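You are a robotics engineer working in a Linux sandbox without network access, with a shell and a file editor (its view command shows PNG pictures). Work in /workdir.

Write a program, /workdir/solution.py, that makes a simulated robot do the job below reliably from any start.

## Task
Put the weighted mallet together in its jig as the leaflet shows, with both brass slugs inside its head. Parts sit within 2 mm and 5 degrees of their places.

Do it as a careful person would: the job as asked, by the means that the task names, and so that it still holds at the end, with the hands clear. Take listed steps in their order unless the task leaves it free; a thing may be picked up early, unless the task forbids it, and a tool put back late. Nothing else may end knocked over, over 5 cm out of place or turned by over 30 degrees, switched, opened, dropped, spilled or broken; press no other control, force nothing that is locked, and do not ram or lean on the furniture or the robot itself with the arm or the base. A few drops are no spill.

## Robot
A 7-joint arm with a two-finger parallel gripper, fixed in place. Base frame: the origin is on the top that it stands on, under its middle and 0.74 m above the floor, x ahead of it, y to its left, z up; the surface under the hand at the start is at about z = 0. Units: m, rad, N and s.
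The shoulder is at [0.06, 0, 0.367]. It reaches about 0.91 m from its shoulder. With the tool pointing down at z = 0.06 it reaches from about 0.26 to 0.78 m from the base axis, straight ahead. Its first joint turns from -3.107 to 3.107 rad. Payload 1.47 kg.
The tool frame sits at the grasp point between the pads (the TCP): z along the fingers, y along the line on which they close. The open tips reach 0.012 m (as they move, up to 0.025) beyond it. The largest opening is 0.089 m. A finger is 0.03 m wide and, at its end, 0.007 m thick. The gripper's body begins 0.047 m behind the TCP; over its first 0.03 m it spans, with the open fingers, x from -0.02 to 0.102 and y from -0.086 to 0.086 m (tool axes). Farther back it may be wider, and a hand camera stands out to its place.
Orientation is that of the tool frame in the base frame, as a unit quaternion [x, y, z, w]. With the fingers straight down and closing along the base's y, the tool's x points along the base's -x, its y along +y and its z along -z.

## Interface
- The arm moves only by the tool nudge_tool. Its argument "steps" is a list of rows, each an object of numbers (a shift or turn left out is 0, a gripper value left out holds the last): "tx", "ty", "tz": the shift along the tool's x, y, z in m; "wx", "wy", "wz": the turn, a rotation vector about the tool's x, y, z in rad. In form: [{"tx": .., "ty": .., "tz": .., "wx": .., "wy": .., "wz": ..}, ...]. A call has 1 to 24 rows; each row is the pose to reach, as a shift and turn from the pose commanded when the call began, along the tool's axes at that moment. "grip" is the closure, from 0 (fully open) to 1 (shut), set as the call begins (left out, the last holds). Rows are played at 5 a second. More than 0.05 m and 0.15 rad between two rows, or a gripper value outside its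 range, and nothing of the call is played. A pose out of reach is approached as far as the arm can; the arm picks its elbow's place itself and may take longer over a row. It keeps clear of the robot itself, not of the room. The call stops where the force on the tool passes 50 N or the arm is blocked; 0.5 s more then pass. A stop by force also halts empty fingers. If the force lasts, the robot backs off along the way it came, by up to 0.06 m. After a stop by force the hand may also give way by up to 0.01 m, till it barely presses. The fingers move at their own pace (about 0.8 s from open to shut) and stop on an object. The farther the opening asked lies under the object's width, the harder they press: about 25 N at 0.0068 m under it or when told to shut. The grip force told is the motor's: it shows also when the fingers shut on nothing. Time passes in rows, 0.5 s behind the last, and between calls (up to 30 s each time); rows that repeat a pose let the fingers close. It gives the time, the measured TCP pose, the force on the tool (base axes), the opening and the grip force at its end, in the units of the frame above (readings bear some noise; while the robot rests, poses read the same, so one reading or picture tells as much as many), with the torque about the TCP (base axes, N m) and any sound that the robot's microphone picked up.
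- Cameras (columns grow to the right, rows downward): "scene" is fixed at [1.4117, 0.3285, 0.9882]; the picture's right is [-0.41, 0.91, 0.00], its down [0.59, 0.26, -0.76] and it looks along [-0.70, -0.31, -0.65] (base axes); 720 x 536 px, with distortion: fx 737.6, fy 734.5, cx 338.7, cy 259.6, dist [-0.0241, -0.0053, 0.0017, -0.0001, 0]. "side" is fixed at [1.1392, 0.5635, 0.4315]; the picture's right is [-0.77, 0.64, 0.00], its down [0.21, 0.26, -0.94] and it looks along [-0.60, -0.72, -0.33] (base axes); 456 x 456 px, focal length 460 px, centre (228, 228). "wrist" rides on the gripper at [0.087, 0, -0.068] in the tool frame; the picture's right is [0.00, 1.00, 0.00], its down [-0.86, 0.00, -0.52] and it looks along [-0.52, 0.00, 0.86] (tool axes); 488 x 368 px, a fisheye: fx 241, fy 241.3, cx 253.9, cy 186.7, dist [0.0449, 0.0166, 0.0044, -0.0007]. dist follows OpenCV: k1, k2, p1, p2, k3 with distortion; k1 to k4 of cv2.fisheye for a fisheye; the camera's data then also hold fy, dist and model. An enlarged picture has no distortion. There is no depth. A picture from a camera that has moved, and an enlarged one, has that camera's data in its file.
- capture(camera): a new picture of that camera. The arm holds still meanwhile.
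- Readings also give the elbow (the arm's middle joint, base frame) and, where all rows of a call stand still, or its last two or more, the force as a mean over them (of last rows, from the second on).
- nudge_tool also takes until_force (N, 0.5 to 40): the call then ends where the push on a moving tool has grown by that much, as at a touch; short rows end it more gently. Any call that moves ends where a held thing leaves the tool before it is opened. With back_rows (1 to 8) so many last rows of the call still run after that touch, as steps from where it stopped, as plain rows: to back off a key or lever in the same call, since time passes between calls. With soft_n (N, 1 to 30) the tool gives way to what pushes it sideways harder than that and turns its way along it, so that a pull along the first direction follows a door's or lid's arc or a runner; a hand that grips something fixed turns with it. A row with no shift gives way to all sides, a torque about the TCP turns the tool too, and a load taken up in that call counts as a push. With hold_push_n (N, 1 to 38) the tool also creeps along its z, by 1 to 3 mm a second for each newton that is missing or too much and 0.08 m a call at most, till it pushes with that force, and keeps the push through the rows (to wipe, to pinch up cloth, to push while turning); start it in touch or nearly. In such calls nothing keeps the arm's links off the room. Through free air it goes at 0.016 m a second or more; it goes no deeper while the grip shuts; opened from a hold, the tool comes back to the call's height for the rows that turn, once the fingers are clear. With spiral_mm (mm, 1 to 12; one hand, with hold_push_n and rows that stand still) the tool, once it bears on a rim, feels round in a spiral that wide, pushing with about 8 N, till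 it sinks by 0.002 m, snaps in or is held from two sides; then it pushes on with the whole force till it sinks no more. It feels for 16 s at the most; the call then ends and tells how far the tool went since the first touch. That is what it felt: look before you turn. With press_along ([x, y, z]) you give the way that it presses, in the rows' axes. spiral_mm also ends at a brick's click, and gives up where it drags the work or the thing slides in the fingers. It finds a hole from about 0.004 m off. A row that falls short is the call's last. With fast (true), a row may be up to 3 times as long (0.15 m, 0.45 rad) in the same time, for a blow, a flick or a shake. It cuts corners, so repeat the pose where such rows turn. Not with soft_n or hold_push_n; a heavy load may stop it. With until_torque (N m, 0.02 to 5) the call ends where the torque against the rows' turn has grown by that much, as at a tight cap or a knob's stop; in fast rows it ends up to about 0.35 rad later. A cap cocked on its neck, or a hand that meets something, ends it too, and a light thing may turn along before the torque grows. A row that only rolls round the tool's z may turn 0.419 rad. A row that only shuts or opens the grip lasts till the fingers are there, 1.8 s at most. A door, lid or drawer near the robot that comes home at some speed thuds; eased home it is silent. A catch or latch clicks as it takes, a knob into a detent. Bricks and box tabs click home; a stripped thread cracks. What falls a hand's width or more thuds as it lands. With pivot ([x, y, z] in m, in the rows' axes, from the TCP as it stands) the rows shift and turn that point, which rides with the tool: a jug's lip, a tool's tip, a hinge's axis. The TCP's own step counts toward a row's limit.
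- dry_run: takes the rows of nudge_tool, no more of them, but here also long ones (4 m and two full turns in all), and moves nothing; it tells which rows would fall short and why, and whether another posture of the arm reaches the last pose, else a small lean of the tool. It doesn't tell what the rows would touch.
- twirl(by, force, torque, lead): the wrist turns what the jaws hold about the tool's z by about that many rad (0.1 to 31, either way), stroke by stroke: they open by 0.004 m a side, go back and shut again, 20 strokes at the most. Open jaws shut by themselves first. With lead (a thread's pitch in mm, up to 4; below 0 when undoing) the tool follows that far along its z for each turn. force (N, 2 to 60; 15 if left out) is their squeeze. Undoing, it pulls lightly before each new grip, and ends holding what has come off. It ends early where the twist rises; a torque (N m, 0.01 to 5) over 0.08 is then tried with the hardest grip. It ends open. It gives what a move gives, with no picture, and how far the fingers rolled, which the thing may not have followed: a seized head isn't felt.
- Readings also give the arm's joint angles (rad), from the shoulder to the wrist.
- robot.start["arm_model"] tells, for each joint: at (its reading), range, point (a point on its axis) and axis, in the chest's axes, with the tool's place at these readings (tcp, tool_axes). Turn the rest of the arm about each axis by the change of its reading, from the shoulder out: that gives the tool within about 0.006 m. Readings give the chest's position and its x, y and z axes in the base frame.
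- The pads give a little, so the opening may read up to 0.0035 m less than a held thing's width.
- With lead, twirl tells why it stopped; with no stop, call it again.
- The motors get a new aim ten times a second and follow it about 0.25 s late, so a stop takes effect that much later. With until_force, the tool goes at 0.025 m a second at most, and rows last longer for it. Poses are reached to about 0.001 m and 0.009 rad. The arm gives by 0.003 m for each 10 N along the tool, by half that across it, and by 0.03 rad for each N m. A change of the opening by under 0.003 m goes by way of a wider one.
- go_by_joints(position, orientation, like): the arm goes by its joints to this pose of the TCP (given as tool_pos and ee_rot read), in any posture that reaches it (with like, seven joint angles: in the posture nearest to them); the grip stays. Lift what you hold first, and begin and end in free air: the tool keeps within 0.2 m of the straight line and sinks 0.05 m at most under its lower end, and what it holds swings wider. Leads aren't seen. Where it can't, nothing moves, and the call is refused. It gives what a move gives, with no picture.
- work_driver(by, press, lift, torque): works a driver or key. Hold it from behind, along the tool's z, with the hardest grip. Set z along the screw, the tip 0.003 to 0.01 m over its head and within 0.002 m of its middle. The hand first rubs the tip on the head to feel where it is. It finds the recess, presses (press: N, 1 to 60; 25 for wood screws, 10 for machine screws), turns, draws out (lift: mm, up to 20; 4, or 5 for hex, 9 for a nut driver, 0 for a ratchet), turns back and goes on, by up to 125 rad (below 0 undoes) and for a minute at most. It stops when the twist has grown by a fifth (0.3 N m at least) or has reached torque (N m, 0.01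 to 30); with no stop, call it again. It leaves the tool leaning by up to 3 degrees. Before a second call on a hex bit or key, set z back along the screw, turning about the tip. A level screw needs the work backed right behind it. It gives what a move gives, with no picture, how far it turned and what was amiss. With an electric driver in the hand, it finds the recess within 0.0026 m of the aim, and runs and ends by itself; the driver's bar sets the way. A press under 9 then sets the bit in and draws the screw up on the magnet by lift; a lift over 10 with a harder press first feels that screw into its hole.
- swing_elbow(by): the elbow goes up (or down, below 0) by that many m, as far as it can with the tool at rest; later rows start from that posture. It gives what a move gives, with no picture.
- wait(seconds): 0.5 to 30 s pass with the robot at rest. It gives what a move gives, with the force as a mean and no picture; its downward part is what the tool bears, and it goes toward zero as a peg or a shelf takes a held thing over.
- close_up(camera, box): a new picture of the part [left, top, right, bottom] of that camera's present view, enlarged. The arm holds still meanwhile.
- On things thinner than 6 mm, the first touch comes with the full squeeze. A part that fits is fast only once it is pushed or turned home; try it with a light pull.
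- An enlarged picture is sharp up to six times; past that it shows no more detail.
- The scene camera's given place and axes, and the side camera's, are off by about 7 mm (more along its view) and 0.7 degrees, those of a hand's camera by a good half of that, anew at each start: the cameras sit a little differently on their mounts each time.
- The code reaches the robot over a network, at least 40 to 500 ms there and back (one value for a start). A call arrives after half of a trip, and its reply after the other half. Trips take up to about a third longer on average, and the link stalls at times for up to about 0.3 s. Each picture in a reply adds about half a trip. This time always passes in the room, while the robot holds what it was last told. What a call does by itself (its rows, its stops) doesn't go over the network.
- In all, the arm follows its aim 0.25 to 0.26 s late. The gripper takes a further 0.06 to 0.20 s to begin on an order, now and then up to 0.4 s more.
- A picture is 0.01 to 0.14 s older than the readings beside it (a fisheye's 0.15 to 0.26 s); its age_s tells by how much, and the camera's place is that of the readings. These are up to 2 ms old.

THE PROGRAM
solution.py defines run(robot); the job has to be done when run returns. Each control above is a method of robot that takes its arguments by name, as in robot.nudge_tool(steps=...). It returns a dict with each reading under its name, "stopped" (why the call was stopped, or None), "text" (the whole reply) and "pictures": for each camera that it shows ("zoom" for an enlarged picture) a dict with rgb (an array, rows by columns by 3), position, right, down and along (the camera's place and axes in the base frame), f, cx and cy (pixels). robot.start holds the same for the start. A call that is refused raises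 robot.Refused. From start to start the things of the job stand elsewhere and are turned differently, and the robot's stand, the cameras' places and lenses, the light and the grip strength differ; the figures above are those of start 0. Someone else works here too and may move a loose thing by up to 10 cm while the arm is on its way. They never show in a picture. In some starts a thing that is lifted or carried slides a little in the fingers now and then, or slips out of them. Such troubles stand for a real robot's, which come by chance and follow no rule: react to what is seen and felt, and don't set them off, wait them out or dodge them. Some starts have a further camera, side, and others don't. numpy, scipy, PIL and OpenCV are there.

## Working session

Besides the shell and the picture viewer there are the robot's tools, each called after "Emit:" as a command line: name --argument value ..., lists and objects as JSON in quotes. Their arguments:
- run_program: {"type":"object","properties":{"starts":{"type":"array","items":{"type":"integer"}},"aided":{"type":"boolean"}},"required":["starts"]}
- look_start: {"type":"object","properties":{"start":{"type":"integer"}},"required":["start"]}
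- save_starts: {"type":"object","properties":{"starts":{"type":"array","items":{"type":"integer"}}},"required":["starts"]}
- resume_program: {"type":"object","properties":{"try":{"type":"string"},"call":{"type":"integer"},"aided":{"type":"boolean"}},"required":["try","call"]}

Start 0 reads:
time: 0.0
tool_pos: [0.4872, -0.2184, 0.2587]
ee_rot: [0.0, 1.0, 0.0, 0.0]
ft_force: [-0.1, 0.3, 0.5]
torque: [-0.01, -0.03, 0.01]
gripper_width: 0.089
grip_force: 0.0
joint angles: [-0.426, 0.112, -0.047, 2.114, 0.007, 0.916, 2.665]
elbow: [0.1376, -0.0366, 0.6489]
chest position: [-0.0, 0.0, 0.3672]
chest axes: [[1.0, 0.0, 0.0], [0.0, 1.0, 0.0], [0.0, 0.0, 1.0]]
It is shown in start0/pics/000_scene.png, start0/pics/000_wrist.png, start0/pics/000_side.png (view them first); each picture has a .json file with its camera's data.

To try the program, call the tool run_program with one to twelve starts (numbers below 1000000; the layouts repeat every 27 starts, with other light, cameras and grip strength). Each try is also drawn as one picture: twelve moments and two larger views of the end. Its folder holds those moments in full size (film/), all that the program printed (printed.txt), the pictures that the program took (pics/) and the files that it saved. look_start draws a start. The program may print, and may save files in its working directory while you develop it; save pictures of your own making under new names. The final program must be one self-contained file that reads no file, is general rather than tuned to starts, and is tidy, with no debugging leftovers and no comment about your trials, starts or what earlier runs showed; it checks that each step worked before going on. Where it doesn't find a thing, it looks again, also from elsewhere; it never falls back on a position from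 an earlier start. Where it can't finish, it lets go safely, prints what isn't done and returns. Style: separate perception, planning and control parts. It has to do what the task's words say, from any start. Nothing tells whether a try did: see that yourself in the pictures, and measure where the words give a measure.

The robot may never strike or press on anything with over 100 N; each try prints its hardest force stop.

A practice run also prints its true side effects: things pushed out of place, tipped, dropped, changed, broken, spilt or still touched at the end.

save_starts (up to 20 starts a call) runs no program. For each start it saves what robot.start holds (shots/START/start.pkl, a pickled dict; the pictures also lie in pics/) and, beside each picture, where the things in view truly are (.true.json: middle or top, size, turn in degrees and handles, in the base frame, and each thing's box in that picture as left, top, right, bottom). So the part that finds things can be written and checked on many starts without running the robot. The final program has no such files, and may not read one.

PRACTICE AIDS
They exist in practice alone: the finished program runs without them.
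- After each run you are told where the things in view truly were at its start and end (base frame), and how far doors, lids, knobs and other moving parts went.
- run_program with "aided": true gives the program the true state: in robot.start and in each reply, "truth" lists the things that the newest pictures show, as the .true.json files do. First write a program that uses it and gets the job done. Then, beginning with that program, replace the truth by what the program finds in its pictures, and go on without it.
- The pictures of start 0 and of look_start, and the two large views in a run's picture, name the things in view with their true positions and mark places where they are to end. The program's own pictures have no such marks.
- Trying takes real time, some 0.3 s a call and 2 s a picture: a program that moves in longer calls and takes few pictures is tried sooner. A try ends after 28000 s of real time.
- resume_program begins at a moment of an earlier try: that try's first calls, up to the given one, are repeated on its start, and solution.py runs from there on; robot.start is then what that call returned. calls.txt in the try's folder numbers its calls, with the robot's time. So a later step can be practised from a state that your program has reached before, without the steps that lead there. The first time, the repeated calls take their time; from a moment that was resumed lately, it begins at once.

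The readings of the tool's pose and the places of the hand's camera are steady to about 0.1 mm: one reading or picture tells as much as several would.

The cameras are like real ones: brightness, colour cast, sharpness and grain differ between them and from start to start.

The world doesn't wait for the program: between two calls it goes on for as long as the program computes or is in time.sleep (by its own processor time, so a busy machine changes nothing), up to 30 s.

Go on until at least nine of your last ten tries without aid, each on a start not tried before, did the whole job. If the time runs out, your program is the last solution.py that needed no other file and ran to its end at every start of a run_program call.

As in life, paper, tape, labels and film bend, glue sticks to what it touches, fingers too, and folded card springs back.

```bash
cd /workdir && ls -laR . | head -50 && cat start0/pics/*.json; nproc; free -g; python3 -c "import cv2, scipy, numpy; print(cv2.__version__, scipy.__version__, numpy.__version__)"
```

```text
.:
total 16
drwxr-xr-x  4 agent agent 4096 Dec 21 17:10 .
drwxr-xr-x 22 root  root  4096 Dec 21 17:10 ..
drwxr-xr-x  2 agent agent 4096 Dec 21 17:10 pics
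drwxr-xr-x  3 agent agent 4096 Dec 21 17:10 start0

./pics:
total 8
drwxr-xr-x 2 agent agent 4096 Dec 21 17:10 .
drwxr-xr-x 4 agent agent 4096 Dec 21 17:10 ..

./start0:
total 12
drwxr-xr-x 3 agent agent 4096 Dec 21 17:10 .
drwxr-xr-x 4 agent agent 4096 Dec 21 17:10 ..
drwxr-xr-x 2 agent agent 4096 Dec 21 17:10 pics

./start0/pics:
total 1092
drwxr-xr-x 2 agent agent   4096 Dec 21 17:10 .
drwxr-xr-x 3 agent agent   4096 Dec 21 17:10 ..
-rw-r--r-- 1 agent agent    276 Jan  1  1970 000_scene.json
-rw-r--r-- 1 agent agent 517093 Jan  1  1970 000_scene.png
-rw-r--r-- 1 agent agent    195 Jan  1  1970 000_side.json
-rw-r--r-- 1 agent agent 321897 Jan  1  1970 000_side.png
-rw-r--r-- 1 agent agent    268 Jan  1  1970 000_wrist.json
-rw-r--r-- 1 agent agent 253614 Jan  1  1970 000_wrist.png
{"position": [1.4117, 0.3285, 0.9882], "right": [-0.4052, 0.9142, 0.0], "down": [0.5915, 0.2622, -0.7625], "along": [-0.6971, -0.309, -0.647], "f": 737.6, "cx": 338.7, "cy": 259.6, "fy": 734.5, "dist": [-0.0241, -0.0053, 0.0017, -0.0001, 0], "model": "radial", "age_s": 0.087}{"position": [1.1392, 0.5635, 0.4315], "right": [-0.7675, 0.641, 0.0], "down": [0.2147, 0.257, -0.9423], "along": [-0.604, -0.7232, -0.3349], "f": 460.4, "cx": 228.0, "cy": 228.0, "age_s": 0.089}{"position": [0.4011, -0.2179, 0.3257], "right": [-0.0013, 1.0, 0.0012], "down": [0.856, 0.0005, 0.517], "along": [0.517, 0.0017, -0.856], "f": 241.0, "cx": 253.9, "cy": 186.7, "fy": 241.3, "dist": [0.0449, 0.0166, 0.0044, -0.0007], "model": "fisheye", "age_s": 0.229}2
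               total        used        free      shared  buff/cache   available
Mem:               3           0           3           0           0           3
Swap:              0           0           0
4.12.0 1.16.1 2.3.5
```

View /workdir/start0/pics/000_scene.png

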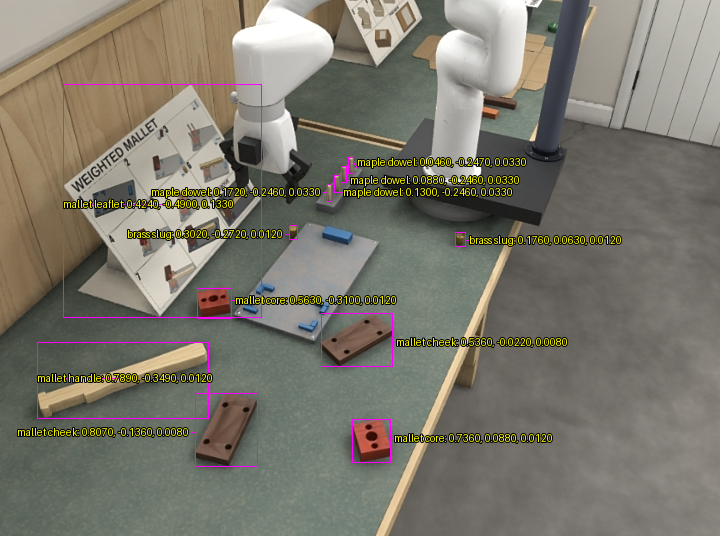

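View /workdir/start0/pics/000_wrist.png

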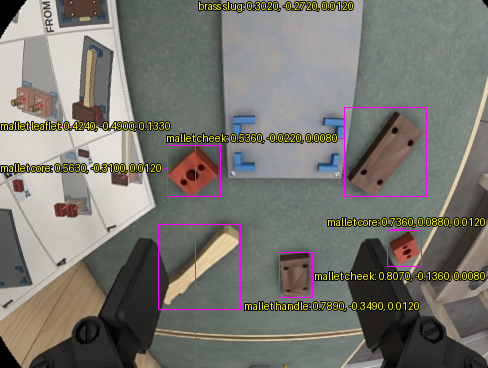

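View /workdir/start0/pics/000_side.png

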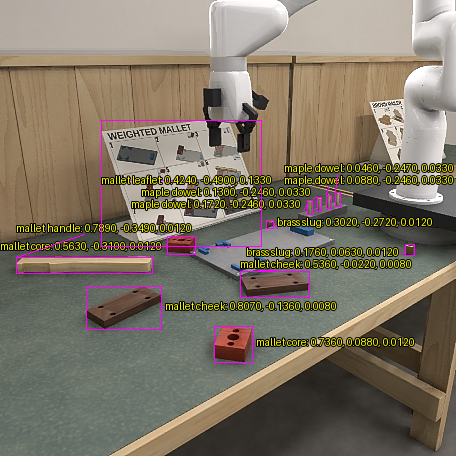

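Emit:
save_starts --starts '[0,1,2,3,4,5,6,7,8,9,10,11,12,13,14,15,16,17,18,19]'

```text
shots/0: start.pkl, pics/000_scene.true.json, pics/000_wrist.true.json, pics/000_side.true.json
shots/1: start.pkl, pics/000_scene.true.json, pics/000_wrist.true.json, pics/000_side.true.json
shots/2: start.pkl, pics/000_scene.true.json, pics/000_wrist.true.json, pics/000_side.true.json
shots/3: start.pkl, pics/000_scene.true.json, pics/000_wrist.true.json, pics/000_side.true.json
shots/4: start.pkl, pics/000_scene.true.json, pics/000_wrist.true.json, pics/000_side.true.json
shots/5: start.pkl, pics/000_scene.true.json, pics/000_wrist.true.json, pics/000_side.true.json
shots/6: start.pkl, pics/000_scene.true.json, pics/000_wrist.true.json, pics/000_side.true.json
shots/7: start.pkl, pics/000_scene.true.json, pics/000_wrist.true.json, pics/000_side.true.json
shots/8: start.pkl, pics/000_scene.true.json, pics/000_wrist.true.json, pics/000_side.true.json
shots/9: start.pkl, pics/000_scene.true.json, pics/000_wrist.true.json, pics/000_side.true.json
shots/10: start.pkl, pics/000_scene.true.json, pics/000_wrist.true.json, pics/000_side.true.json
shots/11: start.pkl, pics/000_scene.true.json, pics/000_wrist.true.json, pics/000_side.true.json
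shots/12: start.pkl, pics/000_scene.true.json, pics/000_wrist.true.json, pics/000_side.true.json
shots/13: start.pkl, pics/000_scene.true.json, pics/000_wrist.true.json, pics/000_side.true.json
shots/14: start.pkl, pics/000_scene.true.json, pics/000_wrist.true.json, pics/000_side.true.json
shots/15: start.pkl, pics/000_scene.true.json, pics/000_wrist.true.json, pics/000_side.true.json
shots/16: start.pkl, pics/000_scene.true.json, pics/000_wrist.true.json, pics/000_side.true.json
shots/17: start.pkl, pics/000_scene.true.json, pics/000_wrist.true.json, pics/000_side.true.json
shots/18: start.pkl, pics/000_scene.true.json, pics/000_wrist.true.json, pics/000_side.true.json
shots/19: start.pkl, pics/000_scene.true.json, pics/000_wrist.true.json, pics/000_side.true.json
```

```bash
cd /workdir && cat > solution.py <<'EOF'
import numpy as np
def run(robot):
    s = robot.start
    for k, v in s.items():
        if k != 'pictures':
            print(k, v)
    for k, p in s['pictures'].items():
        print(k, {a: (b if a != 'rgb' else b.shape) for a, b in p.items()})
    r = robot.close_up(camera='scene', box=[55, 75, 275, 325])
    print(r['text'])
    print({k: v for k, v in r.items() if k not in ('pictures', 'text')})
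    for k, p in r['pictures'].items():
        print(k, {a: (b if a != 'rgb' else b.shape) for a, b in p.items()})
    r = robot.close_up(camera='side', box=[95, 110, 270, 245])
    r = robot.close_up(camera='scene', box=[220, 210, 400, 350])
    r = robot.close_up(camera='wrist', box=[160, 90, 360, 220])
EOF
```

```text
(no output)
```

Emit:
run_program --starts '[0]' --aided true

```text
start 0: the program ran to its end; ended at 1 s after 4 calls; force stops 0; side effects: none; picture: runs/002_start0/film.png
truly, at the start (base frame, m): mallet cheek middle [0.536, -0.022, 0.008], turned 62.0 degrees; mallet cheek middle [0.807, -0.136, 0.008], turned 98.0 degrees; mallet core middle [0.736, 0.088, 0.012], turned -143.0 degrees; brass slug middle [0.176, 0.063, 0.012], turned 96.0 degrees; mallet core middle [0.563, -0.31, 0.012], turned -51.0 degrees; brass slug middle [0.302, -0.272, 0.012], turned 56.0 degrees; maple dowel middle [0.172, -0.246, 0.033], turned -180.0 degrees; maple dowel middle [0.13, -0.246, 0.033], turned -180.0 degrees; maple dowel middle [0.088, -0.246, 0.033], turned -180.0 degrees; maple dowel middle [0.046, -0.247, 0.033], turned -180.0 degrees; mallet handle middle [0.789, -0.349, 0.012], turned 140.0 degrees; mallet leaflet middle [0.424, -0.49, 0.133], turned -178.0 degrees
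truly, at the end (base frame, m): mallet cheek middle [0.536, -0.022, 0.008], turned 62.0 degrees; mallet cheek middle [0.807, -0.136, 0.008], turned 98.0 degrees; mallet core middle [0.736, 0.088, 0.012], turned -143.0 degrees; brass slug middle [0.176, 0.063, 0.012], turned 96.0 degrees; mallet core middle [0.563, -0.31, 0.012], turned -51.0 degrees; brass slug middle [0.302, -0.272, 0.012], turned 56.0 degrees; maple dowel middle [0.172, -0.246, 0.033], turned -180.0 degrees; maple dowel middle [0.13, -0.246, 0.033], turned -180.0 degrees; maple dowel middle [0.088, -0.246, 0.033], turned -180.0 degrees; maple dowel middle [0.046, -0.247, 0.033], turned -180.0 degrees; mallet handle middle [0.789, -0.349, 0.012], turned 140.0 degrees; mallet leaflet middle [0.424, -0.49, 0.133], turned -178.0 degrees
 186.7, 'fy': 241.3, 'dist': array([ 0.0449,  0.0166,  0.0044, -0.0007]), 'model': 'fisheye', 'age_s': 0.229, 'rgb': (368, 488, 3)}
side {'position': array([1.1392, 0.5635, 0.4315]), 'right': array([-0.7675,  0.641 ,  0.    ]), 'down': array([ 0.2147,  0.257 , -0.9423]), 'along': array([-0.604 , -0.7232, -0.3349]), 'f': 460.4, 'cx': 228.0, 'cy': 228.0, 'age_s': 0.089, 'rgb': (456, 456, 3)}
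2.14 times; it has an f, cx and cy of its own
{'stopped': None, '2.14 times; it has an f, cx and cy of its own': '', 'truth': [{'name': 'mallet cheek', 'centre': [0.536, -0.022, 0.008], 'size': [0.056, 0.125, 0.016], 'yaw': 62.0, 'tilt': 0, 'foot_top_z': [0.0, 0.016]}, {'name': 'mallet cheek', 'centre': [0.807, -0.136, 0.008], 'size': [0.056, 0.125, 0.016], 'yaw': 98.0, 'tilt': 0, 'foot_top_z': [0.0, 0.016]}, {'name': 'mallet core', 'centre': [0.736, 0.088, 0.012], 'size': [0.056, 0.048, 0.024], 'yaw': -143.0, 'tilt': 0, 'foot_top_z': [0.0, 0.024]}, {'name': 'brass slug', 'centre': [0.176, 0.063, 0.012], 'size': [0.018, 0.018, 0.023], 'yaw': 96.0, 'tilt': 0, 'foot_top_z': [0.0, 0.023]}, {'name': 'mallet core', 'centre': [0.563, -0.31, 0.012], 'size': [0.056, 0.048, 0.024], 'yaw': -51.0, 'tilt': 0, 'foot_top_z': [0.0, 0.024]}, {'name': 'brass slug', 'centre': [0.302, -0.272, 0.012], 'size': [0.018, 0.018, 0.023], 'yaw': 56.0, 'tilt': 0, 'foot_top_z': [0.0, 0.023]}, {'name': 'maple dowel', 'centre': [0.172, -0.246, 0.033], 'size': [0.01, 0.01, 0.056], 'yaw': -180.0, 'tilt': 0, 'foot_top_z': [0.005, 0.061]}, {'name': 'maple dowel', 'centre': [0.13, -0.246, 0.033], 'size': [0.01, 0.01, 0.056], 'yaw': -180.0, 'tilt': 0, 'foot_top_z': [0.005, 0.061]}, {'name': 'maple dowel', 'centre': [0.088, -0.246, 0.033], 'size': [0.01, 0.01, 0.056], 'yaw': -180.0, 'tilt': 0, 'foot_top_z': [0.005, 0.061]}, {'name': 'maple dowel', 'centre': [0.046, -0.247, 0.033], 'size': [0.01, 0.01, 0.056], 'yaw': -180.0, 'tilt': 0, 'foot_top_z': [0.005, 0.061]}, {'name': 'mallet handle', 'centre': [0.789, -0.349, 0.012], 'size': [0.287, 0.038, 0.024], 'yaw': 140.0, 'tilt': 0, 'foot_top_z': [0.0, 0.024]}, {'name': 'mallet leaflet', 'centre': [0.424, -0.49, 0.133], 'size': [0.42, 0.193, 0.265], 'yaw': -178.0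, 'tilt': 0, 'foot_top_z': [0.0, 0.265]}]}
zoom {'position': array([1.4117, 0.3285, 0.9882]), 'right': array([-0.4052,  0.9142,  0.    ]), 'down': array([ 0.5915,  0.2622, -0.7625]), 'along': array([-0.6971, -0.309 , -0.647 ]), 'f': 1576.9, 'cx': 733.2, 'cy': 399.4, 'age_s': 0.107, 'rgb': (540, 720, 3)}
```

```bash
cd /workdir && ls -R runs | head -50; cat runs/002_start0/printed.txt | head -c 5000; cat shots/0/pics/000_scene.true.json
```

```text
runs:
002_start0

runs/002_start0:
calls.txt
film
film.png
pics
printed.txt
solution.py

runs/002_start0/film:
00_0s.png
01_0s.png
02_0s.png
03_0s.png
04_0s.png
05_0s.png
06_1s.png
07_1s.png
08_1s.png
09_1s.png
10_1s.png
11_1s.png

runs/002_start0/pics:
000_scene.json
000_scene.png
000_side.json
000_side.png
000_wrist.json
000_wrist.png
001_zoom.json
001_zoom.png
002_zoom.json
002_zoom.png
003_zoom.json
003_zoom.png
004_zoom.json
004_zoom.png
stopped None
text time: 0.0
tool_pos: [0.4872, -0.2184, 0.2587]
ee_rot: [0.0, 1.0, 0.0, 0.0]
ft_force: [-0.1, 0.3, 0.5]
torque: [-0.01, -0.03, 0.01]
gripper_width: 0.089
grip_force: 0.0
joint angles: [-0.426, 0.112, -0.047, 2.114, 0.007, 0.916, 2.665]
elbow: [0.1376, -0.0366, 0.6489]
chest position: [-0.0, 0.0, 0.3672]
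chest axes: [[1.0, 0.0, 0.0], [0.0, 1.0, 0.0], [0.0, 0.0, 1.0]]
time 0.0
tool_pos [0.4872, -0.2184, 0.2587]
ee_rot [0.0, 1.0, 0.0, 0.0]
ft_force [-0.1, 0.3, 0.5]
torque [-0.01, -0.03, 0.01]
gripper_width 0.089
grip_force 0.0
joint angles [-0.426, 0.112, -0.047, 2.114, 0.007, 0.916, 2.665]
elbow [0.1376, -0.0366, 0.6489]
chest position [-0.0, 0.0, 0.3672]
chest axes [[1.0, 0.0, 0.0], [0.0, 1.0, 0.0], [0.0, 0.0, 1.0]]
truth [{'name': 'mallet cheek', 'centre': [0.536, -0.022, 0.008], 'size': [0.056, 0.125, 0.016], 'yaw': 62.0, 'tilt': 0, 'foot_top_z': [0.0, 0.016]}, {'name': 'mallet cheek', 'centre': [0.807, -0.136, 0.008], 'size': [0.056, 0.125, 0.016], 'yaw': 98.0, 'tilt': 0, 'foot_top_z': [0.0, 0.016]}, {'name': 'mallet core', 'centre': [0.736, 0.088, 0.012], 'size': [0.056, 0.048, 0.024], 'yaw': -143.0, 'tilt': 0, 'foot_top_z': [0.0, 0.024]}, {'name': 'brass slug', 'centre': [0.176, 0.063, 0.012], 'size': [0.018, 0.018, 0.023], 'yaw': 96.0, 'tilt': 0, 'foot_top_z': [0.0, 0.023]}, {'name': 'mallet core', 'centre': [0.563, -0.31, 0.012], 'size': [0.056, 0.048, 0.024], 'yaw': -51.0, 'tilt': 0, 'foot_top_z': [0.0, 0.024]}, {'name': 'brass slug', 'centre': [0.302, -0.272, 0.012], 'size': [0.018, 0.018, 0.023], 'yaw': 56.0, 'tilt': 0, 'foot_top_z': [0.0, 0.023]}, {'name': 'maple dowel', 'centre': [0.172, -0.246, 0.033], 'size': [0.01, 0.01, 0.056], 'yaw': -180.0, 'tilt': 0, 'foot_top_z': [0.005, 0.061]}, {'name': 'maple dowel', 'centre': [0.13, -0.246, 0.033], 'size': [0.01, 0.01, 0.056], 'yaw': -180.0, 'tilt': 0, 'foot_top_z': [0.005, 0.061]}, {'name': 'maple dowel', 'centre': [0.088, -0.246, 0.033], 'size': [0.01, 0.01, 0.056], 'yaw': -180.0, 'tilt': 0, 'foot_top_z': [0.005, 0.061]}, {'name': 'maple dowel', 'centre': [0.046, -0.247, 0.033], 'size': [0.01, 0.01, 0.056], 'yaw':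 -180.0, 'tilt': 0, 'foot_top_z': [0.005, 0.061]}, {'name': 'mallet handle', 'centre': [0.789, -0.349, 0.012], 'size': [0.287, 0.038, 0.024], 'yaw': 140.0, 'tilt': 0, 'foot_top_z': [0.0, 0.024]}, {'name': 'mallet leaflet', 'centre': [0.424, -0.49, 0.133], 'size': [0.42, 0.193, 0.265], 'yaw': -178.0, 'tilt': 0, 'foot_top_z': [0.0, 0.265]}]
arm_model {'at': [-0.42638, 0.11205, -0.04677, 2.11307, 0.00663, 0.91647, 2.66459], 'range': [[-3.05433, 3.05433], [-2.02458, 2.05949], [-3.05433, 3.05433], [-0.05236, 3.15905], [-3.05433, 3.05433], [-1.65806, 3.10669], [-3.05433, 3.05433]], 'point': [[0.06, 0.0, 0.0], [0.06, 0.0, 0.0], [0.0898, -0.0136, 0.2912], [0.1363, -0.0374, 0.2853], [0.4199, -0.1833, 0.1384], [0.4199, -0.1833, 0.1384], [0.4874, -0.2182, 0.0414]], 'axis': [[0.0, 0.0, 1.0], [0.4137, 0.9104, 0.0], [0.1019, -0.0463, 0.9937], [0.4555, 0.8902, -0.0052], [0.705, -0.3643, -0.6085], [0.4591, 0.8884, 0.0], [0.0001, 0.0, -1.0]], 'slides': [False, False, False, False, False, False, False], 'tcp': [0.4874, -0.2182, -0.1084], 'tool_axes': [[-1.0, 0.0, -0.0001], [0.0, 1.0, 0.0], [0.0001, 0.0, -1.0]]}
scene {'position': array([1.4117, 0.3285, 0.9882]), 'right': array([-0.4052,  0.9142,  0.    ]), 'down': array([ 0.5915,  0.2622, -0.7625]), 'along': array([-0.6971, -0.309 , -0.647 ]), 'f': 737.6, 'cx': 338.7, 'cy': 259.6, 'fy': 734.5, 'dist': array([-0.0241, -0.0053,  0.0017, -0.0001,  0.    ]), 'model': 'radial', 'age_s': 0.087, 'rgb': (536, 720, 3)}
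wrist {'position': array([ 0.4011, -0.2179,  0.3257]), 'right': array([-0.0013,  1.    ,  0.0012]), 'down': array([8.56e-01, 5.00e-04, 5.17e-01]), 'along': array([ 0.517 ,  0.0017, -0.856 ]), 'f': 241.0, 'cx': 253.9, 'cy': 186.7, 'fy': 241.3, 'dist': array([ 0.0449,  0.0166,  0.0044, -0.0007]), 'model': 'fisheye', 'age_s': 0.229, 'rgb': (368, 488, 3)}
side {'position': array([1.1392, 0.5635, 0.4315]), 'right': array([-0.7675,  0.641 ,  0.    ]), 'down': array([ 0.2147,  0.257 , -0.9423]), 'along': array([-0.604 , -0.7232, -0.3349]), 'f': 460.4, 'cx': 228.0, 'cy': 228.0, 'age_s': 0.089, 'rgb': (456, 456, 3)}
2.14 times; it has an f, cx and cy of its own
{'stopped': None, '2.14 times; it has an f, cx and cy of its own': '', 'truth': [{'name': 'mallet cheek', 'centre': [0.536, -0.022, 0.008], 'size': [0.056, 0.125, 0.016], 'yaw': 62.0, 'tilt': 0, 'foot_top_z': [0.0, 0.016]}, {'name': 'mallet cheek', 'centre': [0.807, -0.136, 0.008], 'size': [0.056, 0.125, 0.016], 'yaw': 98.0, 'tilt': 0, 'foot_top_z': [0.0, 0.016]}, {'name': 'mallet core', 'centre': [0.736, 0.088, 0.012], 'size': [0.056, 0.048, 0.024], 'yaw': -143.0, 'tilt': 0, 'foot_top_z': [0.0, 0.024]}, {'name': 'brass slug', 'centre': [0.176, 0.063, 0.012], 'size': [0.018, 0.018, 0.023], 'yaw': 96.0, 'tilt': 0, 'foot_top_z': [0.0, 0.023]}, {'name': 'mallet core', 'centre': [0.563, -0.31, 0.012], 'size': [0.056, 0.048, 0.024], 'yaw': -51{"time_s": 0.0, "things": [{"name": "mallet cheek", "centre": [0.536, -0.022, 0.008], "size": [0.056, 0.125, 0.016], "yaw": 62.0, "tilt": 0, "foot_top_z": [0.0, 0.016], "box": [321, 313, 392, 366]}, {"name": "mallet cheek", "centre": [0.807, -0.136, 0.008], "size": [0.056, 0.125, 0.016], "yaw": 98.0, "tilt": 0, "foot_top_z": [0.0, 0.016], "box": [195, 393, 257, 466]}, {"name": "mallet core",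 "centre": [0.736, 0.088, 0.012], "size": [0.056, 0.048, 0.024], "yaw": -143.0, "tilt": 0, "foot_top_z": [0.0, 0.024], "box": [352, 419, 390, 462]}, {"name": "brass slug", "centre": [0.176, 0.063, 0.012], "size": [0.018, 0.018, 0.023], "yaw": 96.0, "tilt": 0, "foot_top_z": [0.0, 0.023], "box": [455, 232, 465, 246]}, {"name": "mallet core", "centre": [0.563, -0.31, 0.012], "size": [0.056, 0.048, 0.024], "yaw": -51.0, "tilt": 0, "foot_top_z": [0.0, 0.024], "box": [197, 288, 231, 318]}, {"name": "brass slug", "centre": [0.302, -0.272, 0.012], "size": [0.018, 0.018, 0.023], "yaw": 56.0, "tilt": 0, "foot_top_z": [0.0, 0.023], "box": [289, 225, 297, 239]}, {"name": "maple dowel", "centre": [0.172, -0.246, 0.033], "size": [0.01, 0.01, 0.056], "yaw": -180.0, "tilt": 0, "foot_top_z": [0.005, 0.061], "box": [327, 184, 331, 201]}, {"name": "maple dowel", "centre": [0.13, -0.246, 0.033], "size": [0.01, 0.01, 0.056], "yaw": -180.0, "tilt": 0, "foot_top_z": [0.005, 0.061], "box": [334, 175, 339, 192]}, {"name": "maple dowel", "centre": [0.088, -0.246, 0.033], "size": [0.01, 0.01, 0.056], "yaw": -180.0, "tilt": 0, "foot_top_z": [0.005, 0.061], "box": [341, 166, 346, 182]}, {"name": "maple dowel", "centre": [0.046, -0.247, 0.033], "size": [0.01, 0.01, 0.056], "yaw": -180.0, "tilt": 0, "foot_top_z": [0.005, 0.061], "box": [348, 157, 353, 173]}, {"name": "mallet handle", "centre": [0.789, -0.349, 0.012], "size": [0.287, 0.038, 0.024], "yaw": 140.0, "tilt": 0, "foot_top_z": [0.0, 0.024], "box": [37, 342, 208, 418]}, {"name": "mallet leaflet", "centre": [0.424, -0.49, 0.133], "size": [0.42, 0.193, 0.265], "yaw": -178.0, "tilt": 0, "foot_top_z": [0.0, 0.265], "box": [63, 84, 261, 317]}]}
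```

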